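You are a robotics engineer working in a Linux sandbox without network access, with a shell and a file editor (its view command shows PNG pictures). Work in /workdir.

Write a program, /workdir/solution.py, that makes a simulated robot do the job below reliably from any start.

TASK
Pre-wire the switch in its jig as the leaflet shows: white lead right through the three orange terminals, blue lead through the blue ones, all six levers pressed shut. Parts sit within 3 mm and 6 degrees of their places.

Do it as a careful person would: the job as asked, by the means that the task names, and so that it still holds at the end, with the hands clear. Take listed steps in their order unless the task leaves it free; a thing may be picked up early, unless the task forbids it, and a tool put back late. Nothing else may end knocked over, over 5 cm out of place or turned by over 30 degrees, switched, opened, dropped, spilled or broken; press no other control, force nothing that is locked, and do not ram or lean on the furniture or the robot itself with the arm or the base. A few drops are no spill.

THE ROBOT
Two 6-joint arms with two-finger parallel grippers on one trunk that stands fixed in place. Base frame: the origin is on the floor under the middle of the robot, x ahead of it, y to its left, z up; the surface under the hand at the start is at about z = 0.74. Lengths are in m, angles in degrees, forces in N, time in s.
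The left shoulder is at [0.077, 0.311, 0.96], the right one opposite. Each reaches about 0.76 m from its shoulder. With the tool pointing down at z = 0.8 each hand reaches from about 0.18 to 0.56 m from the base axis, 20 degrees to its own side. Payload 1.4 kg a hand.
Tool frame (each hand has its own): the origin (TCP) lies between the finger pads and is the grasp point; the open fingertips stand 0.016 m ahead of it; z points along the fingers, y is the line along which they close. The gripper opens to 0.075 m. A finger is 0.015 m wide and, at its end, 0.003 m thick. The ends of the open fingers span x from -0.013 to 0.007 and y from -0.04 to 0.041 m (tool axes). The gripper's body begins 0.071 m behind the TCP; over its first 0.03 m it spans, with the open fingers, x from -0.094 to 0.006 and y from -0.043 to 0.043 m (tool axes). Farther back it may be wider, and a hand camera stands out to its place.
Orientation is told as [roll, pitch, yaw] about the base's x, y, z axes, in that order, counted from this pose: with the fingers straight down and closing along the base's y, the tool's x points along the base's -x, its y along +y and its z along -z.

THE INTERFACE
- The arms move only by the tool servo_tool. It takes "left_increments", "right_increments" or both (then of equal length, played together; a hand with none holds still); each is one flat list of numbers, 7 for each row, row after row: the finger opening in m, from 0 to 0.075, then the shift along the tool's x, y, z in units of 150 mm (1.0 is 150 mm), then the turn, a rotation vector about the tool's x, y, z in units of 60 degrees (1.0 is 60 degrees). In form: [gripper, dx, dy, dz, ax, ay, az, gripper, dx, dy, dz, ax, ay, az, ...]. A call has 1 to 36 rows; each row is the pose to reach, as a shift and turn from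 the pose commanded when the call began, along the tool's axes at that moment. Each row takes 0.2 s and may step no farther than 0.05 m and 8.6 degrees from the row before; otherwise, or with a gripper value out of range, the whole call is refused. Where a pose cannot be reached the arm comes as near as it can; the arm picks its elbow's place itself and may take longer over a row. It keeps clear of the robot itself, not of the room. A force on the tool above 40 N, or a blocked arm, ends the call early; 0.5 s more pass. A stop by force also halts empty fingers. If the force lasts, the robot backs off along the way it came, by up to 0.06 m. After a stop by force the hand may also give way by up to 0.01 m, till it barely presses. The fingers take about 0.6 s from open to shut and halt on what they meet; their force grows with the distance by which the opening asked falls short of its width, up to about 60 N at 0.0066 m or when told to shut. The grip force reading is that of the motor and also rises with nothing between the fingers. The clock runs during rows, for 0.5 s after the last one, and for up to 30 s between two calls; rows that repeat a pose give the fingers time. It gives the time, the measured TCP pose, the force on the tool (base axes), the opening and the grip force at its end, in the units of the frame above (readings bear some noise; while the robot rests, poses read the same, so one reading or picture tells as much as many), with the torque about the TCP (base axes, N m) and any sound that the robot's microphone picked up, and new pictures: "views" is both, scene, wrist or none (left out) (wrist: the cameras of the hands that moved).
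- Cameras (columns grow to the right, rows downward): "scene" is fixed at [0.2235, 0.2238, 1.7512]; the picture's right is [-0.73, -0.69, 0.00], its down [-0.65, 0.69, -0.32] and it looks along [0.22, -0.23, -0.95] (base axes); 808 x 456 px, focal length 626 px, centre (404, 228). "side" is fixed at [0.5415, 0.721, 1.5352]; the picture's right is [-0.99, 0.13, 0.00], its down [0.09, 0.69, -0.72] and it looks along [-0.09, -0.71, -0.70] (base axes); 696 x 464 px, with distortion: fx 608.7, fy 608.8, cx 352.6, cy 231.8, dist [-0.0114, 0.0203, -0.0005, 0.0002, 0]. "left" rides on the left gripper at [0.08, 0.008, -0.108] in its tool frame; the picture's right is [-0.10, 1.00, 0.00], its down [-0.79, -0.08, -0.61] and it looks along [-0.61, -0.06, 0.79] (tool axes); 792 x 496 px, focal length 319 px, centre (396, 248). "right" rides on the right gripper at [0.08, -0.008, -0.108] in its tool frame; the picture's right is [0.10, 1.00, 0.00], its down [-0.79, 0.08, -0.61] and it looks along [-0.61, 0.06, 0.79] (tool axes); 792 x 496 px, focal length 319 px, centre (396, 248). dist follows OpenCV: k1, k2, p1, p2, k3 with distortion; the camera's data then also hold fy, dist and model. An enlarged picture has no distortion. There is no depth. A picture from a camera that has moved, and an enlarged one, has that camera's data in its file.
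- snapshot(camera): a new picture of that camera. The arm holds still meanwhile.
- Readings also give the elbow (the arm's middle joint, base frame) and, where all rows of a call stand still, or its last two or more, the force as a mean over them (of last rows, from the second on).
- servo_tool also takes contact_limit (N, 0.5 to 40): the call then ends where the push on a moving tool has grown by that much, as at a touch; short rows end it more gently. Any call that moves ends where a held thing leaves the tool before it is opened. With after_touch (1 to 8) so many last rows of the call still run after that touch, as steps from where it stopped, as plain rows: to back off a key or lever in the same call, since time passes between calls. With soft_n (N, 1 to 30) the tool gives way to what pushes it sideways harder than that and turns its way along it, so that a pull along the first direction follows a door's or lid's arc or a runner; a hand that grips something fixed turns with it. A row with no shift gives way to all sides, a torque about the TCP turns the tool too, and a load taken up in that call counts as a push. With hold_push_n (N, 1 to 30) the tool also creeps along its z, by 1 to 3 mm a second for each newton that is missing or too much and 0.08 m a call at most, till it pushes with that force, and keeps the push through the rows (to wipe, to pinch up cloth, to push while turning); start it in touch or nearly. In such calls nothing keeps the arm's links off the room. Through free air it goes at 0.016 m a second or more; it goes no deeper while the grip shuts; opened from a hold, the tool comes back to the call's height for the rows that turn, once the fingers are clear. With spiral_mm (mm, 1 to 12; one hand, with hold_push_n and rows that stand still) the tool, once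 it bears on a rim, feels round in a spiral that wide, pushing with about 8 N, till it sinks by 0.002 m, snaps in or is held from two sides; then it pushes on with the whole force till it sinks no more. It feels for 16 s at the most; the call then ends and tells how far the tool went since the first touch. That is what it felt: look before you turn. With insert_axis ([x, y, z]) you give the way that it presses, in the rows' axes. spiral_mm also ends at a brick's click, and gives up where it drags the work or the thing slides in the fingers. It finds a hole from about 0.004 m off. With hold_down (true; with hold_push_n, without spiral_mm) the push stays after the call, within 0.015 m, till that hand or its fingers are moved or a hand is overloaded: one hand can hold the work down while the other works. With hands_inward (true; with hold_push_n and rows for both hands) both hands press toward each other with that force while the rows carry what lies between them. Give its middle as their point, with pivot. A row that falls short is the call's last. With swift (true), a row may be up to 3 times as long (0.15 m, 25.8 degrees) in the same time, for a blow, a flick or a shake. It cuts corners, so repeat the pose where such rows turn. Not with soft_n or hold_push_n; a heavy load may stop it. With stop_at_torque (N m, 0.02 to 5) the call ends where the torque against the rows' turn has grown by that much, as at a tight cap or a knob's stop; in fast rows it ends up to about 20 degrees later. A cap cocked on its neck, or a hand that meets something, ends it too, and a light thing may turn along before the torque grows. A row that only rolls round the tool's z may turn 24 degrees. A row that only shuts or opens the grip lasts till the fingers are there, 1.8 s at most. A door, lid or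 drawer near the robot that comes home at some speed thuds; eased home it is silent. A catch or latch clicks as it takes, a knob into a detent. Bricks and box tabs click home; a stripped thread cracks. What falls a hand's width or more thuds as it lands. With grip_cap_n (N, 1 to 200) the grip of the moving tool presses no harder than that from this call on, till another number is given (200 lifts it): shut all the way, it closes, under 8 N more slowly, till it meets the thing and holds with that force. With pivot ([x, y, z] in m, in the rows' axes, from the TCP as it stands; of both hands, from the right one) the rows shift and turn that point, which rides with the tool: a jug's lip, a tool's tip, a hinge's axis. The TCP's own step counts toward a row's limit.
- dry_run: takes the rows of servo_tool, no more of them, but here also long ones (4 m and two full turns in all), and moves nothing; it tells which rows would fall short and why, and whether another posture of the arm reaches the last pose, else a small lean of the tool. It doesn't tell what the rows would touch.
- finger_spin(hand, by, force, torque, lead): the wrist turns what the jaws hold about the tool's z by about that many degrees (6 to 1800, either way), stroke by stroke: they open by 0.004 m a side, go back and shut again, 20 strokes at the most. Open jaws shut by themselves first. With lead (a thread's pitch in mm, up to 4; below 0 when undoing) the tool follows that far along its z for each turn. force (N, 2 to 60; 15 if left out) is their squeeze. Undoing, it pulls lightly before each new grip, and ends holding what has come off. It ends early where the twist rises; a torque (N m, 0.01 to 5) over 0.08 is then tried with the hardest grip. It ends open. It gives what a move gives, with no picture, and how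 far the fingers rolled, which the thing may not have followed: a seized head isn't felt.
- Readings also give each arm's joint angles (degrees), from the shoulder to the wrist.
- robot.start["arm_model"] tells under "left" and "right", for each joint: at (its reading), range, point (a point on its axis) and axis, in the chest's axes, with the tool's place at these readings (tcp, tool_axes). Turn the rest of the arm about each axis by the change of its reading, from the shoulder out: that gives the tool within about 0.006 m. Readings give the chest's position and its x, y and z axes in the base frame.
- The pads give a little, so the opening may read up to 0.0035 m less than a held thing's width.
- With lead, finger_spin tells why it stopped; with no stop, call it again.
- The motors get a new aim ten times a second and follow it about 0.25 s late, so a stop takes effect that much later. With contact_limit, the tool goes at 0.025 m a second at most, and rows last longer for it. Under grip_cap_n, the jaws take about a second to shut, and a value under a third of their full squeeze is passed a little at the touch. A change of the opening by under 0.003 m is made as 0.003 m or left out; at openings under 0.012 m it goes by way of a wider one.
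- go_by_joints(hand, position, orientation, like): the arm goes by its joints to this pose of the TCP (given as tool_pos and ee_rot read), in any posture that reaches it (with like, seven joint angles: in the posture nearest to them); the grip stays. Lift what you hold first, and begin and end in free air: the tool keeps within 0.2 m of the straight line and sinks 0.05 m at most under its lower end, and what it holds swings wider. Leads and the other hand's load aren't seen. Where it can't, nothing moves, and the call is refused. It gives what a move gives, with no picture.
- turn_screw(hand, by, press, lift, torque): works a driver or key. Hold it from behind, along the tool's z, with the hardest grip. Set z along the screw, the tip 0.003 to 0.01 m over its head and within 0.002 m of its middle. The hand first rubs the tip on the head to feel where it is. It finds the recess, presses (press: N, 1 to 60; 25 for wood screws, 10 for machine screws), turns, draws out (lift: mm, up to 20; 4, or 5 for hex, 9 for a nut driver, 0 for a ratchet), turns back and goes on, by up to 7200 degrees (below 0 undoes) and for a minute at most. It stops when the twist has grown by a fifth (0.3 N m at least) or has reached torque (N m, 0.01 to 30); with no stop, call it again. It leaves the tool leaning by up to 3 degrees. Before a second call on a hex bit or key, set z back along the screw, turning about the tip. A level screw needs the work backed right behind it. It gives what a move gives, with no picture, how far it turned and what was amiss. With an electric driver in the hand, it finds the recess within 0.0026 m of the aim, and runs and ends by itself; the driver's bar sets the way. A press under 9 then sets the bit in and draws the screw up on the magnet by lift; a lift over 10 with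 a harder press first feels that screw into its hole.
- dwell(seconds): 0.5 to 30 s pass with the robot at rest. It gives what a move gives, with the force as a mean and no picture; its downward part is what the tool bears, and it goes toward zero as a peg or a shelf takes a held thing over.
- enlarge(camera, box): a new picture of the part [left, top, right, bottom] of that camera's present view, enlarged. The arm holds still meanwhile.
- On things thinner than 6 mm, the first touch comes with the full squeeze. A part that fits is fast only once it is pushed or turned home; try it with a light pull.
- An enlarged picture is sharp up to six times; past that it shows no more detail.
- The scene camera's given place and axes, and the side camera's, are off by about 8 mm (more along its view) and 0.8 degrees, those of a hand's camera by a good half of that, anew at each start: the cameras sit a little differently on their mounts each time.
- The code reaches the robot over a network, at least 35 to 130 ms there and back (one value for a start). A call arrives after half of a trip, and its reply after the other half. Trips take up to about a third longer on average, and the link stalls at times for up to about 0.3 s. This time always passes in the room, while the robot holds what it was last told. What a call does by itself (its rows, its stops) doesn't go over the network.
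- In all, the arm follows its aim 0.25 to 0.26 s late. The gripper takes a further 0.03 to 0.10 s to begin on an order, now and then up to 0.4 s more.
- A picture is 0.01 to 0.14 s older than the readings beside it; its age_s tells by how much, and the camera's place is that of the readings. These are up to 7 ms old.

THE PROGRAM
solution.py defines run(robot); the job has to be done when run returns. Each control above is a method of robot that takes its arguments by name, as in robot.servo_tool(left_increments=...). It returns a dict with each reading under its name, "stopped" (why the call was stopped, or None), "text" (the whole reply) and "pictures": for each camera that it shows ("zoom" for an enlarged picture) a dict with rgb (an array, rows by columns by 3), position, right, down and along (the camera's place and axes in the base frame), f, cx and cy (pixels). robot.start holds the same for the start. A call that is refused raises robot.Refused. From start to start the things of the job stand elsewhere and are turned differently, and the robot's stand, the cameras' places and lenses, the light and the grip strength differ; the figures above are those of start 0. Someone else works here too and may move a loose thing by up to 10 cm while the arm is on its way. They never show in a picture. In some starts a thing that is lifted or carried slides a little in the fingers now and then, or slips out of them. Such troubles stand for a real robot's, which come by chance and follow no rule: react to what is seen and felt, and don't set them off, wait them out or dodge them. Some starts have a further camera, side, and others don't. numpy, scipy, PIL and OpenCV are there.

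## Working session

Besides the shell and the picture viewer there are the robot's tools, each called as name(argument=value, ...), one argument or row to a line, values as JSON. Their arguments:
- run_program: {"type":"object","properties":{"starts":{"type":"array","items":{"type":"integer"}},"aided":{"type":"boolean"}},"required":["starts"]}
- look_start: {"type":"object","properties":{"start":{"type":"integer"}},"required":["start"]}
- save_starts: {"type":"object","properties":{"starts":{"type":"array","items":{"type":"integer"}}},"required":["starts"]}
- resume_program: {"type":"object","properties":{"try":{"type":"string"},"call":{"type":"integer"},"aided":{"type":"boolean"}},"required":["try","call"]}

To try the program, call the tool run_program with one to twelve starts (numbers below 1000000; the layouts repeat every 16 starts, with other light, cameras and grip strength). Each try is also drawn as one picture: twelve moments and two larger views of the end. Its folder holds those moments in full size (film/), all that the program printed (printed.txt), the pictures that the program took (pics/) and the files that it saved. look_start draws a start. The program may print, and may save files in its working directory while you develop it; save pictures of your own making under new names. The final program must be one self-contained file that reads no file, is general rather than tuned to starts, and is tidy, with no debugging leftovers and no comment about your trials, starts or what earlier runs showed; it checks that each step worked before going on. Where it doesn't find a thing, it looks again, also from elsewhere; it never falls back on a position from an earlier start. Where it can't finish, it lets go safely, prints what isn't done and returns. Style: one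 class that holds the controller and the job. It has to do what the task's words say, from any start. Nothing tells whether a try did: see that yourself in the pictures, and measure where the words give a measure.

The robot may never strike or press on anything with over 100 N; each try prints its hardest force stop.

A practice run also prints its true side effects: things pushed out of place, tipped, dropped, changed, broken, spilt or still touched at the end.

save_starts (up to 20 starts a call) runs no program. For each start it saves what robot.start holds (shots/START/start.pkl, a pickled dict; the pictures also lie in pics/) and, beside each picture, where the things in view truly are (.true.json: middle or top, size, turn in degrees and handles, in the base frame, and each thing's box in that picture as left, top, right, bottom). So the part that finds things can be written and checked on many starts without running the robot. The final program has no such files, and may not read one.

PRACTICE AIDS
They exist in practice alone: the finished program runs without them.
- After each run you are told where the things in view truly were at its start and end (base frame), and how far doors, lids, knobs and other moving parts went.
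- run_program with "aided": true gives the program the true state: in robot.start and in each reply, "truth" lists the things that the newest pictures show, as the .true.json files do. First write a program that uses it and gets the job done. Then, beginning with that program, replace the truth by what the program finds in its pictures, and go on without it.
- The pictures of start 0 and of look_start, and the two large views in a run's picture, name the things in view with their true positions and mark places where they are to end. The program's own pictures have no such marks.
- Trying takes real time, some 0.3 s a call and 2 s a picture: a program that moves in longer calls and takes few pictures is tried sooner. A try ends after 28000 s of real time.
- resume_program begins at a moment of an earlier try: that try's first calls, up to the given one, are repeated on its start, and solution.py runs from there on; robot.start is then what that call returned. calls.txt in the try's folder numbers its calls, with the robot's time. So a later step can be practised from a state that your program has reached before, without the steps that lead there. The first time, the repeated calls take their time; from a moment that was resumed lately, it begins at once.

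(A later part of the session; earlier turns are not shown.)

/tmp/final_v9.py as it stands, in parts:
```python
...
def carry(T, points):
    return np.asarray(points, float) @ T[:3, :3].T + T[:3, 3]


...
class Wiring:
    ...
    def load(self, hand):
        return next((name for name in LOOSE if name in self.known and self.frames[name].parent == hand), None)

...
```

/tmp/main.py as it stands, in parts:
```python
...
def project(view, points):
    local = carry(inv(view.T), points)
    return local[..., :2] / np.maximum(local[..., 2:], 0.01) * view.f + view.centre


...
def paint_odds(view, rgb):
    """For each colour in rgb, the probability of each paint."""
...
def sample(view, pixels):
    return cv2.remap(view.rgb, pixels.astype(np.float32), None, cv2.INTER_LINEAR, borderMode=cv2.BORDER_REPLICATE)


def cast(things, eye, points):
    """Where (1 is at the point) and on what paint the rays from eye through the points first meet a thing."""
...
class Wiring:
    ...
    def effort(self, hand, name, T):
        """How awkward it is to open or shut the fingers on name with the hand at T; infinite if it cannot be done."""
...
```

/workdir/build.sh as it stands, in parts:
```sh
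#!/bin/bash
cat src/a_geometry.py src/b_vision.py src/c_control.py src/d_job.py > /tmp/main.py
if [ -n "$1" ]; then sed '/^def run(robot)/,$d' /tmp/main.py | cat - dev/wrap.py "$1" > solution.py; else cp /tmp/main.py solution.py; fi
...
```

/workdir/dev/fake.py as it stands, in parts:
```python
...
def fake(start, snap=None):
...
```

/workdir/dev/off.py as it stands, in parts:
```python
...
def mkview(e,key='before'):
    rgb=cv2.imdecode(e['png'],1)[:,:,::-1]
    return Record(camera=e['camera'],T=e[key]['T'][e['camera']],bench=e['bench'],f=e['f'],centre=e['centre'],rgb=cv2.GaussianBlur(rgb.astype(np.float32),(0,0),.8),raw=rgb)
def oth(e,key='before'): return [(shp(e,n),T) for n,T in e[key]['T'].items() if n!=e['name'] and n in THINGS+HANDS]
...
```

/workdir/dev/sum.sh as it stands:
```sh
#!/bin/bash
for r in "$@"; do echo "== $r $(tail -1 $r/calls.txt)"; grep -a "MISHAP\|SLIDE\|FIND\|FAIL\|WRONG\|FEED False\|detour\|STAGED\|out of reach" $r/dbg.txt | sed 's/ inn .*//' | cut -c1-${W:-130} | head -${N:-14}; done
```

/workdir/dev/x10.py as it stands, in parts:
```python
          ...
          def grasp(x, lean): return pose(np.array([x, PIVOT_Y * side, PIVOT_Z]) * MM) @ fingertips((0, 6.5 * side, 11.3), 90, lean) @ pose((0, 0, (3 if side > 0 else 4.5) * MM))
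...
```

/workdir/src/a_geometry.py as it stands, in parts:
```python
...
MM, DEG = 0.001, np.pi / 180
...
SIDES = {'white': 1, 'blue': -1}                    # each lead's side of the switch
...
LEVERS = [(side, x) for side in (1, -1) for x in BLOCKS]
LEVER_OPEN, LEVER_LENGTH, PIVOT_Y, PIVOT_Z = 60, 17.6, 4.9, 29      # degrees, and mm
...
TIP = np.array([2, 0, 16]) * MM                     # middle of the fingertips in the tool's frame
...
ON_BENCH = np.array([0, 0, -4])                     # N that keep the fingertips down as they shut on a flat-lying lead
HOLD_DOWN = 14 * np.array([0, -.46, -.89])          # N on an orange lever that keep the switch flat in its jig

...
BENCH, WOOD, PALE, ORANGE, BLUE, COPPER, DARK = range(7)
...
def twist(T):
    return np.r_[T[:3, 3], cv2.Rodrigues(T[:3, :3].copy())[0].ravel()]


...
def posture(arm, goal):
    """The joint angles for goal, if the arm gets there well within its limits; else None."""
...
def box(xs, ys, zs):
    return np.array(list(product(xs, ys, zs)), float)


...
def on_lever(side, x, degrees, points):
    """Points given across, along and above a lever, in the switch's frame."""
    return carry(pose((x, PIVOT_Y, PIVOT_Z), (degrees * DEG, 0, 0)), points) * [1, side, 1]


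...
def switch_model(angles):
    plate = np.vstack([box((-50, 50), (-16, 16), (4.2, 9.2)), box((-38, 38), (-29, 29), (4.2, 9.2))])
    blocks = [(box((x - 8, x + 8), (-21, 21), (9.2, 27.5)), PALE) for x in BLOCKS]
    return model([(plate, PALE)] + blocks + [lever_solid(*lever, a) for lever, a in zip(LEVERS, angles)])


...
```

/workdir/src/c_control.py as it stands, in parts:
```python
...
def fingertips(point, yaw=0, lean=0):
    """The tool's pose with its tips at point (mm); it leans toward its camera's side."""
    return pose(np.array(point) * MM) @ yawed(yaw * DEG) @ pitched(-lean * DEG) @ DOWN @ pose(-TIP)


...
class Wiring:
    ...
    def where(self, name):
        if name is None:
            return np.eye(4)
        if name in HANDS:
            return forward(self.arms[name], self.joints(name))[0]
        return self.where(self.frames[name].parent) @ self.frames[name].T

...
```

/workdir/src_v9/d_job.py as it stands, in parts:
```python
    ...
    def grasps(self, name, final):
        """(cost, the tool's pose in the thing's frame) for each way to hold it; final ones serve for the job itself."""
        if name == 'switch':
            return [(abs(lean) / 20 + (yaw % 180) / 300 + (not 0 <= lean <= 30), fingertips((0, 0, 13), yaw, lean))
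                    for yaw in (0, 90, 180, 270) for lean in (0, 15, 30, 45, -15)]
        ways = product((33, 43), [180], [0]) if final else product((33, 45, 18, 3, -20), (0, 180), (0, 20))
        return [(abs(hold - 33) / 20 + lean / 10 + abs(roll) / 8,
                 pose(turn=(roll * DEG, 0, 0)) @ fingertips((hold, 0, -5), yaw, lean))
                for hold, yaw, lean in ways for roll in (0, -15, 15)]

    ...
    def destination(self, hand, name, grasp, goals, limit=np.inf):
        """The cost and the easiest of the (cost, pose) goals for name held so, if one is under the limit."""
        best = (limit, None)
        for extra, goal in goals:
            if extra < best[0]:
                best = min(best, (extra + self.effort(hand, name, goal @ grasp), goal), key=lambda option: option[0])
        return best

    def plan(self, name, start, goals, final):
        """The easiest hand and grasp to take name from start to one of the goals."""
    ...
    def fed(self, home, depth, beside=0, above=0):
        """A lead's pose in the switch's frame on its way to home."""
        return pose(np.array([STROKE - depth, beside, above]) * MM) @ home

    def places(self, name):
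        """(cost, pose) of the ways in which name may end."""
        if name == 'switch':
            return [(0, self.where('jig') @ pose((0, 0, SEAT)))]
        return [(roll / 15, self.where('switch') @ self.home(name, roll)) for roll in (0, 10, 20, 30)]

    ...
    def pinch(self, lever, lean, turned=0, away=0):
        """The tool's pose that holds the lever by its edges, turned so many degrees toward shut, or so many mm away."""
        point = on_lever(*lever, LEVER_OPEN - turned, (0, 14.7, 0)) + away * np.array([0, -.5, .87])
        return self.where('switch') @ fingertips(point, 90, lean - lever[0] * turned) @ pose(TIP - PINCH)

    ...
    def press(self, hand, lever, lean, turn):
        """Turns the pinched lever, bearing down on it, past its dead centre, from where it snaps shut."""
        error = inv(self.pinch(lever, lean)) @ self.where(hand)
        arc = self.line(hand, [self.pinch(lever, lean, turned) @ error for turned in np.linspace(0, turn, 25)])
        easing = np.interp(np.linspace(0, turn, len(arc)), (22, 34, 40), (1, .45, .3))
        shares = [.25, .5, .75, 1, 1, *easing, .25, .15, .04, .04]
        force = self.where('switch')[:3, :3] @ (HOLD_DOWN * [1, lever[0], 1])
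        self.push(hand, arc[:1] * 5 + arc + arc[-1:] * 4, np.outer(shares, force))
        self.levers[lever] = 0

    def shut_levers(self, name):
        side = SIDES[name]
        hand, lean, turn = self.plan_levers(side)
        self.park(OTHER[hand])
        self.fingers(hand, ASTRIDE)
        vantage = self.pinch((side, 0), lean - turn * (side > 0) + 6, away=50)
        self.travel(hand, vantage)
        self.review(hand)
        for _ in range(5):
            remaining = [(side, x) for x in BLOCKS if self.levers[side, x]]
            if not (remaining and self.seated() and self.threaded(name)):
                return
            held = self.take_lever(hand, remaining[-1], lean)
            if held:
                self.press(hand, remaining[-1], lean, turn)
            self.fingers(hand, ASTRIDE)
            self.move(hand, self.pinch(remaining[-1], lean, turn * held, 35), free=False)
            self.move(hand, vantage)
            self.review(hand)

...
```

```bash
cd /workdir && N=30 dev/sum.sh runs/069_*; grep -aE "STEP|FACE" runs/069_start521/dbg.txt | cut -c1-120; echo; awk '/STEP thread \(.white/,/MISHAP/' runs/069_start312/dbg.txt | grep -aE "camera white|TIP|FEED|SLIDE|FACE|ROUTE" | cut -c1-200 | head -60
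```

```text
== runs/069_start312 356 536.7 s snapshot
  42.2 v14 left camera jig FAIL share 0.00 n 0
  42.2 v14 left camera rack FAIL share 0.00 n 0
  44.7 v15 left camera jig FAIL share 0.00 n 0
  44.7 v15 left camera rack FAIL share 0.00 n 0
  88.2 v25 right camera jig FAIL share 0.52 n 13
 130.7 FEED False (0, 0.3) from [-1.87 -0.2   1.  ] to [43.85  1.5   0.11]
 135.3 FEED False (0, 0.8) from [43.85  1.5   0.11] to [41.43  0.82 -2.18]
 142.5 FEED False (0.7, 0.3) from [41.43  0.82 -2.18] to [41.08  1.51 -0.64]
 149.4 FEED False (-0.7, 0.3) from [41.08  1.51 -0.64] to [39.56  1.41 -0.69]
 156.6 FEED False (0, -0.3) from [39.56  1.41 -0.69] to [44.96  1.85 -0.01]
 161.3 FEED False (0, 1.3) from [44.96  1.85 -0.01] to [36.98  0.74 -0.37]
 161.3 MISHAP the white lead keeps catching
 185.7 v63 right camera rack FAIL share 0.00 n 0
 203.5 FEED False (0, 0.3) from [36.71 -0.52  1.  ] to [36.84  0.38 -0.71]
 210.2 FEED False (0, 0.8) from [36.84  0.38 -0.71] to [37.22  0.15 -0.4 ]
 217.2 FEED False (0.7, 0.3) from [37.22  0.15 -0.4 ] to [35.88  0.62  0.01]
 224.2 FEED False (-0.7, 0.3) from [35.88  0.62  0.01] to [36.25  1.11 -0.39]
 230.9 FEED False (0, -0.3) from [36.25  1.11 -0.39] to [37.12  0.71 -1.02]
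 237.7 FEED False (0, 1.3) from [37.12  0.71 -1.02] to [34.09  1.49 -1.21]
 237.7 MISHAP the white lead keeps catching
 252.4 SLIDE white -3.0 
 261.9 v95 right camera rack FAIL share 0.00 n 0
== runs/069_start520 235 386.6 s snapshot
  41.9 v15 left camera rack FAIL share 0.00 n 0
  44.3 v16 left camera jig FAIL share 0.00 n 0
  44.3 v16 left camera rack FAIL share 0.00 n 0
 127.0 v38 left camera white FAIL share 0.09 n 2
 129.6 v40 left camera white FAIL share 0.00 n 0
== runs/069_start521 285 476.8 s snapshot
  39.4 v15 left camera rack FAIL share 0.00 n 0
  41.9 v16 left camera rack FAIL share 0.00 n 0
 401.3 v97 left camera rack FAIL share 0.00 n 0
 403.9 v98 left camera rack FAIL share 0.00 n 0
 414.4 v99 left camera switch FAIL share 0.22 n 92
 419.3 v100 left camera switch FAIL share 0.28 n 116
== runs/069_start536 235 375.0 s snapshot
  38.4 v14 left camera rack FAIL share 0.00 n 0
  40.8 v15 left camera jig FAIL share 0.00 n 0
  40.8 v15 left camera rack FAIL share 0.00 n 0
== runs/069_start537 258 414.6 s snapshot
  36.8 v14 left camera rack FAIL share 0.00 n 0
  39.2 v15 left camera rack FAIL share 0.00 n 0
 224.4 LEVERS WRONG left camera [60, 0, 0, 60, 60, 60] [0.0, 0.0, 0.0, 60.0, 60.0, 60.0]
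 245.1 LEVERS WRONG left camera [60, 0, 0, 60, 60, 60] [0.0, 0.0, 0.0, 60.0, 60.0, 60.0]
   0.0 STEP take_stock 
   7.5 STEP travel ('left', array([[-0.88,  0.44,  0.18,  0.42],
  18.4 FACE left True -26 55 [27.47 31.67 86.31 51.02 89.66  0.85]
  23.4 STEP travel ('right', array([[-0.67, -0.69,  0.26,  0.4 ],
  28.2 FACE right True 44 55 [44.85 40.21 75.92 43.48 89.97  1.26]
  33.0 STEP seat_switch 
  75.8 STEP take_stock 
  81.1 STEP thread ('white',)
 101.6 STEP travel ('left', array([[-0.77,  0.34,  0.53,  0.24],
 105.9 FACE left True -20 32 [ 49.51 -32.45 128.9   52.1  105.83  24.97]
 131.6 STEP take_stock 
 141.1 STEP shut_levers ('white',)
 237.5 STEP take_stock 
 242.8 STEP thread ('blue',)
 262.4 STEP travel ('left', array([[-0.77,  0.34,  0.53,  0.21],
 266.7 FACE left True -20 32 [ 54.32 -35.33 130.27  54.57 107.89  29.24]
 296.2 STEP take_stock 
 305.7 STEP shut_levers ('blue',)
 388.1 STEP take_stock 
 393.6 STEP seat_switch 
 432.9 STEP take_stock 
 438.1 STEP shut_levers ('blue',)
 470.5 STEP take_stock 

  78.3 ROUTE white right final 2.9 took 0.1
  85.6 v24 right camera white OK share 0.99 n 236 inn [ 0.4  -0.61 -0.24  0.   -0.03  0.15] sig [6.18 4.03 8.97 0.27 0.74 4.01] chi 0.2
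  88.2 v25 right camera white OK share 0.86 n 212 inn [ 0.17 -0.14  0.43  0.01  0.05 -0.08] sig [4.52 0.49 6.71 0.26 0.68 0.21] chi 0.7
 104.0 FACE left True -20 32 [ 36.62 -27.77 147.6   16.69 101.85  12.42]
 104.0 v27 left camera white OK share 0.84 n 174 inn [ 1.1   0.33 -1.06 -0.02  0.19  0.07] sig [ 9.25  9.72 12.28  0.32  2.03  0.8 ] chi 0.4
 104.0 TIP [-32.11  -7.49   9.39] in switch: est [117.5    4.4   32.42] true [117.   5.  33.]
 108.4 v29 left camera white OK share 0.79 n 148 inn [ 0.96  1.46 -1.62 -0.    0.07  0.09] sig [ 7.7   9.51 12.71  0.3   0.83  0.65] chi 0.4
 108.4 TIP [0.48 0.31 5.65] in switch: est [84.92 11.52 27.71] true [84. 12. 28.]
 113.3 v31 left camera white OK share 0.80 n 156 inn [ 0.09  0.18  0.24 -0.01  0.24 -0.15] sig [ 7.65  9.53 12.84  0.29  0.79  0.61] chi 1.5
 113.3 TIP [-2.05  1.47  2.38] in switch: est [87.45 12.15 24.41] true [87. 13. 25.]
 117.9 v33 left camera white OK share 0.79 n 154 inn [ 2.49  3.11 -3.54 -0.03  0.34 -0.17] sig [ 7.69  9.42 12.85  0.29  0.76  0.58] chi 2.1
 117.9 TIP [-1.87 -0.2   1.  ] in switch: est [87.27 10.92 23.38] true [87. 11. 24.]
 120.2 v35 left camera white OK share 0.80 n 135 inn [ 1.56  2.36 -3.41 -0.    0.47 -0.16] sig [ 7.22  9.4  12.89  0.28  1.24  1.14] chi 0.6
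 120.2 TIP [11.69 -0.03  0.47] in switch: est [73.71 11.15 22.41] true [74. 12. 23.]
 122.9 v37 left camera white OK share 0.73 n 97 inn [ 1.26  1.72 -2.37 -0.    0.29  0.19] sig [ 6.51  9.36 12.91  0.27  1.43  1.26] chi 0.3
 122.9 TIP [29.59 -0.38  0.99] in switch: est [55.81 11.35 23.49] true [56. 11. 23.]
 125.4 v39 left camera white OK share 0.65 n 65 inn [ 0.89  1.49 -1.95 -0.    0.15 -0.06] sig [ 5.81  9.39 12.96  0.27  1.57  1.34] chi 0.2
 125.4 TIP [44.72  0.54  0.71] in switch: est [40.68 11.46 22.94] true [41. 11. 23.]
 128.0 v41 left camera white OK share 0.70 n 55 inn [ 0.94  1.88 -2.24 -0.    0.05  0.03] sig [ 5.19  9.51 13.01  0.27  1.68  1.43] chi 0.3
 128.0 TIP [51.63  0.85  0.31] in switch: est [33.76 11.1  23.02] true [34. 11. 24.]
 130.7 FEED False (0, 0.3) from [-1.87 -0.2   1.  ] to [43.85  1.5   0.11]
 132.7 v43 left camera white OK share 0.69 n 53 inn [ 0.97  1.8  -2.39 -0.    0.18 -0.14] sig [ 5.35  9.56 12.9   0.27  1.8   1.51] chi 0.3
 132.7 TIP [52.57  0.36  1.64] in switch: est [32.83 11.28 24.22] true [33. 11. 25.]
 135.3 FEED False (0, 0.8) from [43.85  1.5   0.11] to [41.43  0.82 -2.18]
 137.2 v45 left camera white OK share 0.67 n 66 inn [ 1.8   2.65 -3.55 -0.    0.43 -0.12] sig [ 5.69  9.63 12.9   0.26  1.91  1.6 ] chi 0.5
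 137.2 TIP [45.76  1.05  0.91] in switch: est [39.64 12.1  23.85] true [39. 11. 25.]
 140.0 v47 left camera white OK share 0.67 n 52 inn [ 1.12  2.28 -2.73 -0.    0.1   0.06] sig [ 5.28  9.63 12.95  0.26  1.89  1.6 ] chi 0.4
 140.0 TIP [51.35  0.99  0.03] in switch: est [34.04 11.91 23.88] true [34. 11. 24.]
 142.5 FEED False (0.7, 0.3) from [41.43  0.82 -2.18] to [41.08  1.51 -0.64]
 144.2 v49 left camera white OK share 0.66 n 65 inn [ 1.56  2.51 -3.28 -0.    0.22  0.02] sig [ 5.74  9.49 12.95  0.26  1.96  1.64] chi 0.3
 144.2 TIP [46.04  0.27  1.44] in switch: est [39.36 11.31 23.98] true [40. 11. 25.]
 147.0 v51 left camera white OK share 0.62 n 42 inn [ 1.04  2.04 -2.71 -0.    0.1   0.01] sig [ 5.09  9.46 13.16  0.26  1.95  1.62] chi 0.2
 147.0 TIP [50.45  1.54  0.02] in switch: est [34.93 11.56 23.78] true [35. 11. 25.]
 149.4 FEED False (-0.7, 0.3) from [41.08  1.51 -0.64] to [39.56  1.41 -0.69]
 151.1 v53 left camera white OK share 0.70 n 68 inn [ 1.52  2.82 -3.75 -0.    0.21 -0.06] sig [ 5.77  9.48 13.02  0.26  2.03  1.66] chi 0.4
 151.1 TIP [46.38  0.6   0.71] in switch: est [39.02 11.85 23.56] true [38. 12. 24.]
 153.6 v55 left camera white OK share 0.64 n 56 inn [ 0.88  1.96 -2.47 -0.    0.04  0.03] sig [ 5.36  9.59 13.1   0.26  1.98  1.63] chi 0.3
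 153.6 TIP [49.32  1.21  0.21] in switch: est [36.05 11.48 24.15] true [36. 13. 23.]
 156.6 FEED False (0, -0.3) from [39.56  1.41 -0.69] to [44.96  1.85 -0.01]
 158.6 v57 left camera white OK share 0.63 n 59 inn [ 1.14  1.91 -2.62  0.    0.11 -0.04] sig [ 5.8  10.13 12.52  0.26  2.01  1.66] chi 0.3
 158.6 TIP [47.99  1.16 -0.11] in switch: est [37.4  12.67 22.9 ] true [37. 11. 23.]
 161.3 FEED False (0, 1.3) from [44.96  1.85 -0.01] to [36.98  0.74 -0.37]
 176.3 ROUTE white right final 2.6 took 0.1
 183.1 v62 right camera white OK share 0.92 n 110 inn [ 0.21 -0.21 -0.51 -0.03  0.79 -0.9 ] sig [4.12 1.07 1.84 0.31 0.76 0.74] chi 1.3
 185.7 v63 right camera white OK share 0.88 n 119 inn [-0.5  -0.27 -0.5   0.   -0.03  0.03] sig [0.92 0.36 1.23 0.28 0.43 0.3 ] chi 0.9
 196.0 FACE left True -19 32 [ 37.52 -27.87 147.37  17.15 102.57  13.67]
 196.0 v65 left camera white OK share 0.70 n 83 inn [ 1.82  0.9  -0.95 -0.    0.11  0.05] sig [ 6.69  9.43 13.01  0.27  2.02  0.76] chi 0.6
 196.0 TIP [36.71 -0.52  1.  ] in switch: est [48.66 11.14 21.78] true [48.18 10.16 22.  ]
 198.1 v67 left camera white OK share 0.67 n 65 inn [ 1.63  2.19 -2.77 -0.    0.16 -0.14] sig [ 5.84  9.45 12.96  0.26  1.35  1.19] chi 0.5
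 198.1 TIP [46.47  0.35  1.02] in switch: est [38.92 11.47 22.98] true [38. 12. 23.]
 200.8 v69 left camera white OK share 0.64 n 56 inn [ 0.6   1.08 -1.16 -0.   -0.06  0.04] sig [ 5.22  9.62 13.07  0.26  1.51  1.32] chi 0.3
 200.8 TIP [49.21  0.93  0.25] in switch: est [36.19 11.44 22.99] true [36. 12. 24.]
 203.5 FEED False (0, 0.3) from [36.71 -0.52  1.  ] to [36.84  0.38 -0.71]
 205.1 v71 left camera white OK share 0.69 n 67 inn [ 1.46  2.15 -2.95 -0.    0.18 -0.15] sig [ 5.6   9.72 12.87  0.26  1.67  1.43] chi 0.4
 205.1 TIP [46.74 -0.25  1.08] in switch: est [38.65 10.99 24.31] true [38. 11. 25.]
 207.8 v73 left camera white OK share 0.64 n 55 inn [ 0.88  1.54 -1.82 -0.   -0.    0.04] sig [ 5.02  9.67 13.11  0.26  1.74  1.5 ] chi 0.3
 207.8 TIP [49.44  1.64  0.08] in switch: est [35.93 12.   24.4 ] true [36. 11. 26.]
 210.2 FEED False (0, 0.8) from [36.84  0.38 -0.71] to [37.22  0.15 -0.4 ]
 211.8 v75 left camera white OK share 0.69 n 65 inn [ 1.32  2.44 -3.32 -0.    0.15 -0.12] sig [ 5.59  9.58 13.07  0.26  1.85  1.55] chi 0.3
 211.8 TIP [46.83  0.96 -0.05] in switch: est [38.56 11.99 23.58] true [39. 11. 24.]
```

```bash
cd /workdir && python3 - <<'EOF'
import sys, pickle, numpy as np
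sys.path.insert(0, '/tmp')
import final_v9 as S
from numpy.linalg import inv
np.set_printoptions(precision=1, suppress=True, linewidth=200)
L = pickle.load(open('runs/069_start312/views.pkl', 'rb'))
for e in L:
    if e['name'] == 'white' and e['before']['parent'].get('white') == 'right' and e['n'] < 115:
        a = e['after']; T = inv(a['T']['switch']) @ a['T']['right']; G = inv(a['T']['white']) @ a['T']['right']
        print(e['n'], 'q', a['q']['right'] / S.DEG, 'tip in switch', S.carry(T, S.TIP) * 1000, 'in lead', S.carry(G, S.TIP) * 1000, 'z axis', T[:3, 2] / S.DEG)
EOF
sed -n '/STEP shut_levers (.white/,/STEP take_stock/p' runs/069_start537/dbg.txt | grep -aE "LEVERS|PRESS|ST |REPLY|PLAN" | cut -c1-160;  sed -n '/STEP shut_levers (.blue/,$p' runs/069_start521/dbg.txt | grep -aE "LEVERS|PRESS|ST |REPLY|PLAN|STEP|DOWN|switch FAIL" | cut -c1-160
```

```text
27 q [ 37.8  51.6  77.1  27.5 106.3 -55.6] tip in switch [149.6   6.8  29.2] in lead [32.1  0.  -4. ] z axis [  0.   27.  -50.6]
29 q [ 40.5  56.8  69.3  28.7 108.2 -52.7] tip in switch [117.   13.7  23.9] in lead [32.1 -0.  -4.1] z axis [ -0.5  28.9 -49.5]
31 q [ 40.3  57.2  69.2  28.6 108.4 -52.4] tip in switch [119.6  14.   20.4] in lead [32.2 -0.1 -4.3] z axis [ -0.1  28.7 -49.6]
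33 q [ 40.4  57.4  69.   28.9 108.6 -52.8] tip in switch [119.5  13.   19.5] in lead [32.2 -0.1 -4.4] z axis [  0.1  28.5 -49.7]
35 q [ 41.7  59.8  64.6  31.2 109.3 -51.5] tip in switch [106.1  13.3  18.5] in lead [32.4 -0.  -4.1] z axis [  0.2  28.7 -49.6]
37 q [ 43.3  63.5  57.   35.9 110.5 -50.2] tip in switch [88.1 13.6 20. ] in lead [32.3 -0.1 -4. ] z axis [  0.7  28.8 -49.5]
39 q [ 44.6  67.7  48.8  40.6 111.3 -48.1] tip in switch [72.9 13.3 19.3] in lead [32.2 -0.1 -3.9] z axis [  1.1  28.9 -49.4]
41 q [ 45.6  73.1  37.3  48.7 112.7 -47. ] tip in switch [66.  12.4 19.6] in lead [32.2 -0.3 -4. ] z axis [  1.9  28.7 -49.6]
43 q [ 45.6  73.8  35.3  50.4 112.8 -47.7] tip in switch [65.  13.  20.8] in lead [32.2 -0.3 -3.9] z axis [  1.6  29.  -49.4]
45 q [ 44.8  71.9  39.4  48.2 112.2 -48.3] tip in switch [71.5 13.7 20.7] in lead [31.9 -0.2 -3.7] z axis [  2.3  27.9 -50. ]
47 q [ 45.5  75.7  31.8  52.8 112.9 -47.5] tip in switch [66.  13.3 21.2] in lead [31.9 -0.4 -3.7] z axis [  3.2  28.  -49.9]
49 q [ 45.1  70.1  43.4  45.1 112.3 -47.8] tip in switch [71.1 12.7 20.6] in lead [31.8 -0.5 -3.6] z axis [  2.2  28.3 -49.8]
51 q [ 45.9  75.8  32.   52.6 114.4 -46.6] tip in switch [66.8 12.3 21.1] in lead [31.8 -0.6 -3.6] z axis [  3.9  28.9 -49.3]
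53 q [ 45.1  71.2  41.5  46.4 112.7 -47.9] tip in switch [70.9 13.1 20.4] in lead [31.8 -0.6 -3.4] z axis [  2.7  28.5 -49.6]
55 q [ 45.4  75.1  33.4  51.6 113.5 -47.2] tip in switch [68.1 12.5 21.7] in lead [32.  -0.7 -3.4] z axis [  4.1  33.5 -46.3]
57 q [ 44.3  76.3  30.1  54.7 110.5 -48. ] tip in switch [69.4 13.8 20. ] in lead [31.9 -0.7 -3.2] z axis [  2.9  26.1 -50.9]
65 q [ 43.2  63.4  57.9  33.3 108.5 -50.2] tip in switch [79.6 13.9 16.7] in lead [31.1  0.  -4.8] z axis [ -1.7  28.9 -49.5]
67 q [ 44.4  67.1  50.1  38.8 110.  -49.1] tip in switch [69.6 14.  18.4] in lead [30.7  0.  -5. ] z axis [ -0.3  28.9 -49.5]
69 q [ 45.2  72.3  39.1  47.3 111.9 -48.1] tip in switch [66.9 13.7 18.6] in lead [30.6 -0.1 -5.2] z axis [  0.6  29.2 -49.3]
71 q [ 44.8  71.1  41.1  46.6 110.9 -48.9] tip in switch [69.1 13.6 20.2] in lead [30.4 -0.1 -5.2] z axis [  0.9  28.  -50. ]
73 q [ 45.5  75.   33.2  51.6 112.8 -47.9] tip in switch [66.4 14.1 20.7] in lead [30.3 -0.2 -5.3] z axis [  2.2  28.4 -49.7]
75 q [ 44.8  70.2  43.5  44.2 111.3 -48.8] tip in switch [68.9 14.4 19.5] in lead [30.3 -0.2 -5.2] z axis [  1.4  28.4 -49.7]
77 q [ 45.1  73.1  37.3  48.8 111.4 -47.8] tip in switch [66.7 13.4 19.8] in lead [30.2 -0.4 -5.2] z axis [  1.9  27.9 -50. ]
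79 q [ 44.8  68.4  47.4  41.3 110.8 -48.6] tip in switch [68.9 13.1 19. ] in lead [30.1 -0.4 -5.2] z axis [  0.5  28.7 -49.6]
81 q [ 45.4  73.3  37.   48.8 112.6 -47.8] tip in switch [66.9 13.8 20. ] in lead [29.8 -0.5 -5.2] z axis [  2.3  28.7 -49.6]
83 q [ 44.9  69.3  45.4  42.8 111.2 -48.5] tip in switch [67.7 13.  19.3] in lead [30.1 -0.6 -5. ] z axis [  0.9  28.7 -49.6]
85 q [ 45.4  73.1  37.1  48.8 112.5 -47.8] tip in switch [66.3 13.4 19.2] in lead [30.  -0.8 -5.1] z axis [  1.1  28.8 -49.5]
87 q [ 45.1  71.2  41.2  46.4 112.1 -48.6] tip in switch [68.8 13.6 20. ] in lead [29.9 -0.7 -4.9] z axis [  1.8  28.1 -49.9]
89 q [ 45.7  75.   33.4  51.5 113.6 -47.6] tip in switch [67.1 14.  20.4] in lead [29.9 -0.8 -4.9] z axis [  2.9  28.6 -49.6]
97 q [ 42.8  62.4  59.6  33.7 108.9 -47.8] tip in switch [88.2 11.8 16.6] in lead [40.8 -0.  -4.5] z axis [ -0.8  28.6 -49.6]
99 q [ 43.7  64.5  55.   37.  110.1 -48.8] tip in switch [82.  12.7 19.3] in lead [40.6 -0.1 -4.6] z axis [  0.1  28.7 -49.6]
101 q [ 44.8  68.6  46.3  42.6 111.1 -47.8] tip in switch [71.2 13.6 20.4] in lead [40.6 -0.1 -4.7] z axis [  0.8  28.6 -49.6]
 136.6 PLAN ('left', 48, 40)
 144.3 LEVERS ok left camera [60, 60, 60, 60, 60, 60] [60.0, 60.0, 60.0, 60.0, 60.0, 60.0]
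 158.5 PRESS (1, 19.5)
 166.1 ST [60, 20, 60, 60, 60, 60] [0.474, 0.101, 0.772] tilt 0
 167.1 REPLY ['heard: click']
 170.6 LEVERS ok left camera [60, 60, 0, 60, 60, 60] [60.0, 60.0, 0.0, 60.0, 60.0, 60.0]
 181.1 PRESS (1, 0)
 188.7 ST [60, 0, 60, 20, 60, 60] [0.474, 0.101, 0.772] tilt 0
 189.9 REPLY ['heard: click']
 193.4 LEVERS ok left camera [60, 0, 0, 60, 60, 60] [60.0, 0.1, 0.0, 60.0, 60.0, 60.0]
 212.1 PRESS (1, -19.5)
 219.6 ST [60, 0, 60, 0, 60, 14] [0.474, 0.101, 0.773] tilt 5
 220.8 REPLY ['heard: click']
 224.4 LEVERS WRONG left camera [60, 0, 0, 60, 60, 60] [0.0, 0.0, 0.0, 60.0, 60.0, 60.0]
 245.1 LEVERS WRONG left camera [60, 0, 0, 60, 60, 60] [0.0, 0.0, 0.0, 60.0, 60.0, 60.0]
 266.0 LEVERS ok left camera [0, 0, 0, 60, 60, 60] [0.0, 0.0, 0.0, 60.0, 60.0, 60.0]
 305.7 STEP shut_levers ('blue',)
 305.7 PLAN ('left', 4, 40)
 313.1 LEVERS ok left camera [0, 0, 0, 60, 60, 60] [0.0, 0.0, 0.0, 60.0, 60.0, 60.0]
 322.4 PRESS (-1, 19.5)
 322.4 DOWN [ 19.77 -10.07  37.23] w 9.8
 329.8 ST [21, 0, 60, 0, 60, 0] [0.476, 0.101, 0.772] tilt 0
 331.0 REPLY ['heard: click']
 336.3 LEVERS ok left camera [0, 0, 0, 60, 60, 0] [0.0, -0.0, -0.0, 60.0, 59.9, 0.1]
 345.8 PRESS (-1, 0)
 345.8 DOWN [  0.1  -10.14  38.62] w 9.8
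 353.3 ST [0, 0, 20, 0, 60, 0] [0.476, 0.101, 0.772] tilt 0
 354.7 REPLY ['heard: click']
 359.8 LEVERS ok left camera [0, 0, 0, 60, 0, 0] [0.0, -0.0, -0.0, 60.0, 0.0, 0.0]
 373.9 PRESS (-1, -19.5)
 373.9 DOWN [-19.22 -10.34  39.  ] w 9.8
 381.4 ST [0, 0, 0, 0, 57, 0] [0.479, 0.101, 0.776] tilt 15
 388.1 LEVERS ok left camera [0, 0, 0, 60, 0, 0] [0.0, -0.0, -0.0, 60.0, 0.0, 0.0]
 388.1 STEP take_stock 
 393.6 LEVERS ok scene camera [0, 0, 0, 60, 0, 0] [0.0, -0.0, -0.0, 60.0, 0.0, 0.0]
 393.6 STEP seat_switch 
 414.4 v99 left camera switch FAIL share 0.22 n 92 inn [-1.14 -1.22 -0.38 -1.52 -0.9   1.  ] sig [1.82 1.75 1.6  2.01 2.01 2.01] chi 1.4
 419.3 v100 left camera switch FAIL share 0.28 n 116 inn [-0.92 -1.49 -0.07 -1.95 -1.46  0.98] sig [2.03 1.97 1.84 2.84 2.84 2.84] chi 1.3
 432.9 STEP take_stock 
 438.1 LEVERS ok scene camera [0, 0, 0, 60, 0, 0] [0.0, -0.0, -0.0, 60.0, 0.0, -0.0]
 438.1 STEP shut_levers ('blue',)
 438.1 PLAN ('left', 4, 40)
 446.4 LEVERS ok left camera [0, 0, 0, 60, 0, 0] [0.0, -0.0, -0.0, 60.0, 0.0, -0.0]
 456.4 PRESS (-1, -19.5)
 456.4 DOWN [-19.51 -10.47  38.35] w 9.8
 463.9 ST [0, 0, 0, 0, 20, 0] [0.476, 0.101, 0.772] tilt 1
 465.2 REPLY ['heard: click']
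 470.5 LEVERS ok left camera [0, 0, 0, 0, 0, 0] [-0.0, -0.0, -0.0, 0.0, 0.0, -0.0]
 470.5 STEP take_stock 
 476.0 LEVERS ok scene camera [0, 0, 0, 0, 0, 0] [-0.0, -0.0, -0.0, 0.0, 0.0, -0.0]
```

```bash
cd /workdir && cat dev/off.py; echo ----; cat dev/fake.py | head -50; grep -aB3 "LEVERS WRONG" runs/069_start537/dbg.txt | cut -c1-100; grep -a "LEVERS WRONG" runs/0[56]*/dbg.txt | cut -c1-150
```

```text
import pickle,sys,subprocess
src=''.join(open('/workdir/src/'+f).read() for f in ('a_geometry.py','b_vision.py','c_control.py'))
exec(src)
np.set_printoptions(precision=2,suppress=True,linewidth=200)
U = np.repeat([1000, 1 / DEG], 3)
SH={'jig': jig_model(), 'rack': rack_model(), 'white': lead_model(PALE), 'blue': lead_model(BLUE)}
def load(run): return pickle.load(open(run+'/views.pkl','rb'))
def shp(e,n):
    s=e['before']
    return hand_model(round(s['opening'][n]/MM,1)) if n in HANDS else switch_model(tuple(s['levers'].values())) if n=='switch' else SH[n]
def mkview(e,key='before'):
    rgb=cv2.imdecode(e['png'],1)[:,:,::-1]
    return Record(camera=e['camera'],T=e[key]['T'][e['camera']],bench=e['bench'],f=e['f'],centre=e['centre'],rgb=cv2.GaussianBlur(rgb.astype(np.float32),(0,0),.8),raw=rgb)
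def oth(e,key='before'): return [(shp(e,n),T) for n,T in e[key]['T'].items() if n!=e['name'] and n in THINGS+HANDS]
def draw(v,shape,T,others,im=None):
    im=v.raw.copy() if im is None else im
    e=outline(v,shape,T,others)
    if len(e.pixels):
        off,w=match(v,e,3)
        for p,o,k in zip(e.pixels,off,w):
            cv2.circle(im, tuple((p * 16).round().astype(int)), 16, (0, 255, 0) if k > .3 and abs(o) < 1.5 else (255, 0, 255) if k > .3 else (255, 0, 0), -1, cv2.LINE_AA, 4)
    return im
----
import pickle, sys
exec(''.join(open('/workdir/src/' + f).read() for f in ('a_geometry.py', 'b_vision.py', 'c_control.py', 'd_job.py')))
np.set_printoptions(precision=2, suppress=True, linewidth=200)
def fake(start, snap=None):
    w = Wiring(Record(start=pickle.load(open('/workdir/shots/%d/start.pkl' % start, 'rb'))))
    if snap:
        for n, T in snap['T'].items():
            if n in THINGS: w.enter(n, None, T, np.zeros(6))
            if 'stand' in n: w.frames[n].T = T
        w.known = set(snap['known']) | {'switch'}
    return w
 220.8 REPLY ['heard: click']
 224.4 v54 left camera jig OK share 0.95 n 502 inn [ 1.53 -1.46  0.74 -0.12 -0.08 -0.22] sig [2.59 2
 224.4 v54 left camera switch OK share 0.87 n 383 inn [ 0.09 -0.15  0.49 -0.1   0.07  0.12] sig [1.0
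 224.4 LEVERS WRONG left camera [60, 0, 0, 60, 60, 60] [0.0, 0.0, 0.0, 60.0, 60.0, 60.0]
--
 230.3 v55 left camera switch OK share 0.70 n 234 inn [-0.16 -0.43  0.2   0.14 -0.11  0.01] sig [0.3
 245.1 v56 left camera jig OK share 0.96 n 471 inn [ 0.14 -1.72 -0.75 -0.24  0.05 -0.14] sig [2.32 2
 245.1 v56 left camera switch OK share 0.82 n 338 inn [-0.01 -0.06  0.25 -0.09  0.    0.05] sig [1.0
 245.1 LEVERS WRONG left camera [60, 0, 0, 60, 60, 60] [0.0, 0.0, 0.0, 60.0, 60.0, 60.0]
runs/069_start537/dbg.txt: 224.4 LEVERS WRONG left camera [60, 0, 0, 60, 60, 60] [0.0, 0.0, 0.0, 60.0, 60.0, 60.0]
runs/069_start537/dbg.txt: 245.1 LEVERS WRONG left camera [60, 0, 0, 60, 60, 60] [0.0, 0.0, 0.0, 60.0, 60.0, 60.0]
```

```bash
cd /workdir && cat > dev/lv3.py <<'EOF'
exec(open('/workdir/dev/off.py').read())
run, ns = sys.argv[1], [int(a) for a in sys.argv[2:]]
ims = []
for e in load(run):
    if e['n'] in ns and e['name'] == 'switch':
        view = mkview(e, 'after'); T = e['after']['T']['switch']; levers = e['after']['levers']; eye = view.T[:3, 3]
        others = [(s, P) for s, P in oth(e, 'after')]; im = cv2.resize(view.raw, None, fx=3, fy=3, interpolation=cv2.INTER_CUBIC)
        for lever in LEVERS:
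            blade, paint = box((-3, 0, 3), np.arange(6, 17), [0]), ORANGE if lever[0] > 0 else BLUE
            points = carry(T, np.vstack([on_lever(*lever, angle, blade) for angle in (0, LEVER_OPEN)]) * MM)
            shapes = [switch_model(tuple({**levers, lever: angle}.values())) for angle in (0, LEVER_OPEN)]
            if_shut, if_open = (cast([(shape, T), *others], eye, points)[1] == paint for shape in shapes)
            rgb = sample(view, project(view, points)[None])[0]
            hues, shown = np.diff(np.log(rgb + 4)), paint_odds(view, rgb)[:, paint] > 0.5
            s0 = shown.copy()
            if (if_shut & if_open).any():
                shown |= norm(hues - np.median(hues[if_shut & if_open], 0), axis=1) < 0.25
            votes = (shown == if_shut)[if_shut != if_open]
            print(e['n'], lever, 'shut-only', (if_shut & ~if_open).sum(), 'shown', shown[if_shut & ~if_open].sum(), s0[if_shut & ~if_open].sum(), 'open-only', (~if_shut & if_open).sum(), 'shown', shown[~if_shut & if_open].sum(), s0[~if_shut & if_open].sum(), 'both', (if_shut & if_open).sum(), 'vote %.2f' % votes.mean())
            for p, a, b, s in zip(project(view, points), if_shut, if_open, shown):
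                if a != b: cv2.circle(im, tuple(((p + .5) * 3).astype(int)), 2, (0, 255, 0) if s == a else (255, 0, 255), -1)
        c = (project(view, carry(T, [(0, 0, .03)]))[0] * 3).astype(int)
        ims.append(cv2.getRectSubPix(im, (700, 500), tuple(map(float, c))))
cv2.imwrite('/tmp/lv.png', np.hstack(ims)[:, :, ::-1])
EOF
python3 dev/lv3.py runs/069_start537 54 56
```

```text
54 (1, -19.5) shut-only 0 shown 0 0 open-only 6 shown 3 2 both 60 vote 0.50
54 (1, 0) shut-only 0 shown 0 0 open-only 6 shown 0 0 both 60 vote 1.00
54 (1, 19.5) shut-only 0 shown 0 0 open-only 8 shown 3 3 both 58 vote 0.62
54 (-1, -19.5) shut-only 33 shown 0 0 open-only 0 shown 0 0 both 33 vote 0.00
54 (-1, 0) shut-only 33 shown 0 0 open-only 0 shown 0 0 both 33 vote 0.00
54 (-1, 19.5) shut-only 33 shown 0 0 open-only 4 shown 4 4 both 29 vote 0.00
56 (1, -19.5) shut-only 0 shown 0 0 open-only 6 shown 1 1 both 60 vote 0.83
56 (1, 0) shut-only 0 shown 0 0 open-only 6 shown 0 0 both 60 vote 1.00
56 (1, 19.5) shut-only 0 shown 0 0 open-only 8 shown 1 1 both 58 vote 0.88
56 (-1, -19.5) shut-only 33 shown 0 0 open-only 0 shown 0 0 both 33 vote 0.00
56 (-1, 0) shut-only 33 shown 0 0 open-only 0 shown 0 0 both 33 vote 0.00
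56 (-1, 19.5) shut-only 33 shown 0 0 open-only 4 shown 4 4 both 29 vote 0.00
```

View /tmp/lv.png

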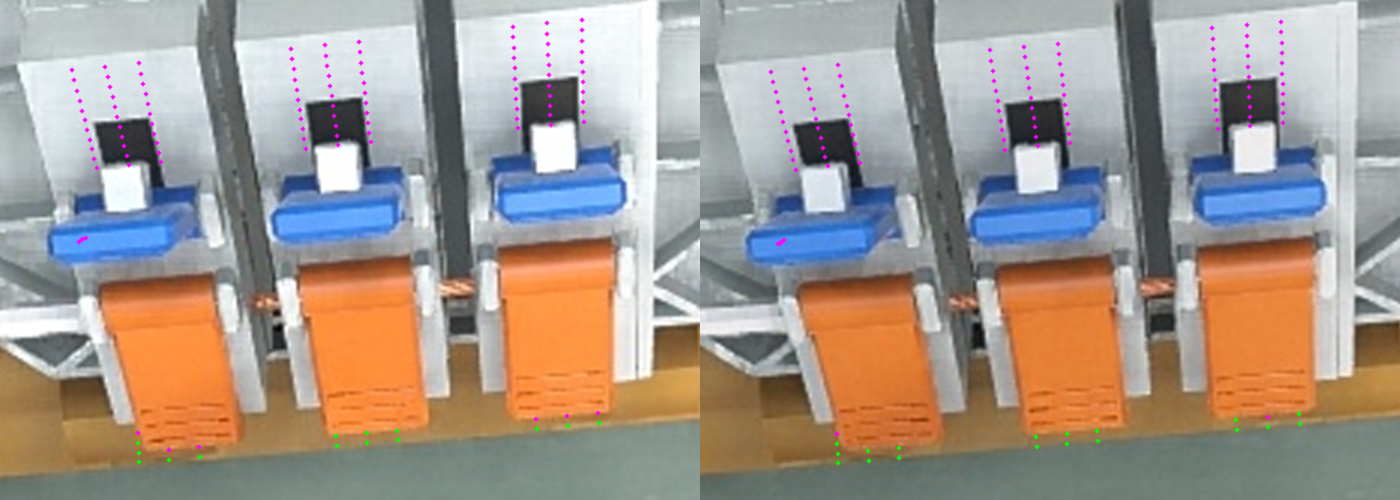

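```bash
cd /workdir && python3 - <<'EOF'
def sub(path, old, new):
    s = open(path).read(); assert s.count(old) == 1, (path, old); open(path, 'w').write(s.replace(old, new))
sub('src/d_job.py', "product((33, 43), [180], [0]) if final", "product((33, 43), [180], (0, 10)) if final")
sub('src/d_job.py', "vantage = self.pinch((side, 0), lean - turn * (side > 0) + 6, away=50)", "vantage = self.pinch((side, 0), lean, turned=14, away=50)")
sub('src/d_job.py', "force = self.where('switch')[:3, :3] @ (HOLD_DOWN * [1, lever[0], 1])", "force = self.where('switch')[:3, :3] @ (HOLD_DOWN[lever[0]] * np.array([0, -.46 * lever[0], -.89]))")
sub('src/a_geometry.py', "HOLD_DOWN = 14 * np.array([0, -.46, -.89])          # N on an orange lever that keep the switch flat in its jig",
    "HOLD_DOWN = {1: 14, -1: 17}                         # N along each side's levers that keep the switch flat in its jig")
EOF
cat > dev/leanplan.py <<'EOF'
exec(open('/workdir/dev/fake.py').read())
import glob
for run in sys.argv[1:]:
    L = pickle.load(open(run + '/views.pkl', 'rb')); n = int(run.split('start')[1])
    for name in SIDES:
        first = next(e for e in L if e['name'] == name and e['camera'] == 'right camera' and e['before']['parent']['switch'] == 'jig')
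        snap = first['before']; w = fake(0, snap); w.levers = snap['levers']
        p = w.plan(name, w.where(name), w.places(name), True)
        goal = w.destination(p.hand, name, p.grasp, w.places(name))[1]
        home = inv(w.where('switch')) @ goal
        qs = [posture(w.arms[p.hand], w.where('switch') @ w.fed(home, d) @ p.grasp) for d in (54.4, 62)]
        print(run[5:], 'layout', n % 16, name, p.hand, 'cost %.2f' % p.cost, 'hold', carry(p.grasp, TIP)[0].round(3), 'lean %.0f' % (np.arcsin(p.grasp[0, 2]) / DEG), 'roll %.0f' % (twist(home)[3] / DEG), 'q3', [None if q is None else round(q[2] / DEG) for q in qs])
EOF
python3 dev/leanplan.py runs/069_start{312,520,536,521,537} runs/045_start3{01,02,03,04,05,06,07,08,09,10,11} runs/058_start34{6,7,8} 2>&1 | tail -40
```

```text
069_start312 layout 8 white right cost 2.95 hold 0.033 lean -0 roll 30 q3 [46, 41]
069_start312 layout 8 blue right cost 2.04 hold 0.033 lean -0 roll 30 q3 [56, 52]
069_start520 layout 8 white right cost 2.43 hold 0.033 lean -0 roll 30 q3 [47, 42]
069_start520 layout 8 blue right cost 2.03 hold 0.033 lean -0 roll 30 q3 [56, 53]
069_start536 layout 8 white right cost 2.37 hold 0.033 lean -0 roll 30 q3 [48, 43]
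069_start536 layout 8 blue right cost 2.02 hold 0.033 lean -0 roll 30 q3 [57, 53]
069_start521 layout 9 white right cost 1.47 hold 0.033 lean -0 roll 20 q3 [53, 49]
069_start521 layout 9 blue right cost 1.33 hold 0.033 lean -0 roll 20 q3 [60, 57]
069_start537 layout 9 white right cost 1.50 hold 0.033 lean -0 roll 20 q3 [52, 48]
069_start537 layout 9 blue right cost 1.33 hold 0.033 lean -0 roll 20 q3 [60, 57]
045_start301 layout 13 white right cost 0.67 hold 0.033 lean -0 roll 10 q3 [58, 56]
045_start301 layout 13 blue right cost 0.67 hold 0.033 lean -0 roll 10 q3 [69, 67]
045_start302 layout 14 white right cost 0.67 hold 0.033 lean -0 roll 10 q3 [68, 65]
045_start302 layout 14 blue right cost 0.00 hold 0.033 lean -0 roll 0 q3 [59, 56]
045_start303 layout 15 white right cost 1.33 hold 0.033 lean -0 roll 20 q3 [65, 63]
045_start303 layout 15 blue right cost 0.71 hold 0.033 lean -0 roll 10 q3 [56, 53]
045_start304 layout 0 white right cost 0.77 hold 0.033 lean -0 roll 10 q3 [54, 50]
045_start304 layout 0 blue right cost 0.67 hold 0.033 lean -0 roll 10 q3 [65, 63]
Traceback (most recent call last):
  File "/workdir/dev/leanplan.py", line 6, in <module>
    first = next(e for e in L if e['name'] == name and e['camera'] == 'right camera' and e['before']['parent']['switch'] == 'jig')
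StopIteration
```

```bash
cd /workdir && cat > dev/leanplan2.py <<'EOF'
exec(open('/workdir/dev/fake.py').read())
for run in sys.argv[1:]:
    L = pickle.load(open(run + '/views.pkl', 'rb')); n = int(run.split('start')[1])
    name = 'white'
    first = next(e for e in L if e['name'] == name and e['camera'] == 'right camera' and e['before']['parent']['switch'] == 'jig')
    snap = first['before']; w = fake(0, snap); w.levers = snap['levers']
    for hold in (33, 38, 43):
      for lean in (0, 5, 10, 15):
        g = fingertips((hold, 0, -5), 180, lean); row = []
        for roll in (0, 10, 20, 30, 40):
            q = posture(w.arms['right'], w.where('switch') @ w.fed(w.home(name, roll), 62) @ g)
            row.append('%5.1f q3 %s' % (w.effort('right', name, w.where('switch') @ w.home(name, roll) @ g), None if q is None else round(q[2] / DEG)))
        print(run[5:], hold, lean, 'pick %.1f' % w.effort('right', name, w.where(name) @ g), ' | '.join(row))
EOF
python3 dev/leanplan2.py runs/069_start{312,521}
```

```text
069_start312 33 0 pick 0.0   inf q3 None |   inf q3 None |   inf q3 None |   0.9 q3 41 |   0.0 q3 60
069_start312 33 5 pick 0.0   inf q3 None |   inf q3 None |   inf q3 None |   0.0 q3 54 |   0.0 q3 69
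069_start312 33 10 pick 0.0   inf q3 None |   inf q3 None |   1.9 q3 41 |   0.0 q3 63 |   0.0 q3 77
069_start312 33 15 pick 0.0   inf q3 None |   inf q3 None |   0.1 q3 52 |   0.0 q3 70 |   0.0 q3 83
069_start312 38 0 pick 0.0   inf q3 None |   inf q3 None |   inf q3 None |   0.3 q3 44 |   0.0 q3 63
069_start312 38 5 pick 0.0   inf q3 None |   inf q3 None |   inf q3 None |   0.0 q3 56 |   0.0 q3 71
069_start312 38 10 pick 0.0   inf q3 None |   inf q3 None |   0.6 q3 44 |   0.0 q3 65 |   0.0 q3 78
069_start312 38 15 pick 0.0   inf q3 None |   inf q3 None |   0.0 q3 54 |   0.0 q3 72 |   0.0 q3 84
069_start312 43 0 pick 20.0   inf q3 None |   inf q3 None |   inf q3 None |   0.2 q3 47 |   0.0 q3 65
069_start312 43 5 pick 20.0   inf q3 None |   inf q3 None |   inf q3 None |   0.0 q3 58 |   0.0 q3 73
069_start312 43 10 pick 20.0   inf q3 None |   inf q3 None |   0.3 q3 46 |   0.0 q3 66 |   0.0 q3 80
069_start312 43 15 pick 20.0   inf q3 None |   inf q3 None |   0.0 q3 56 |   0.0 q3 73 |   0.0 q3 85
069_start521 33 0 pick 0.0   inf q3 None |   inf q3 None |   0.1 q3 49 |   0.0 q3 66 |   0.0 q3 77
069_start521 33 5 pick 0.0   inf q3 None |   inf q3 35 |   0.0 q3 60 |   0.0 q3 74 |   0.0 q3 85
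069_start521 33 10 pick 0.0   inf q3 None |   0.1 q3 49 |   0.0 q3 68 |   0.0 q3 81 |   0.0 q3 91
069_start521 33 15 pick 0.0   inf q3 None |   0.0 q3 59 |   0.0 q3 75 |   0.0 q3 87 |   0.0 q3 97
069_start521 38 0 pick 0.0   inf q3 None |   inf q3 None |   0.1 q3 51 |   0.0 q3 68 |   0.0 q3 79
069_start521 38 5 pick 0.0   inf q3 None |   inf q3 39 |   0.0 q3 62 |   0.0 q3 76 |   0.0 q3 86
069_start521 38 10 pick 0.0   inf q3 None |   0.1 q3 52 |   0.0 q3 70 |   0.0 q3 83 |   0.0 q3 93
069_start521 38 15 pick 20.0   inf q3 None |   0.0 q3 61 |   0.0 q3 77 |   0.0 q3 89 |   0.0 q3 98
069_start521 43 0 pick 20.0   inf q3 None |   inf q3 None |   0.0 q3 54 |   0.0 q3 70 |   0.0 q3 81
069_start521 43 5 pick 20.0   inf q3 None |   1.5 q3 42 |   0.0 q3 64 |   0.0 q3 77 |   0.0 q3 88
069_start521 43 10 pick 20.0   inf q3 None |   0.0 q3 54 |   0.0 q3 71 |   0.0 q3 84 |   0.0 q3 94
069_start521 43 15 pick 20.0   inf q3 37 |   0.0 q3 62 |   0.0 q3 78 |   0.0 q3 90 |   0.0 q3 100
```

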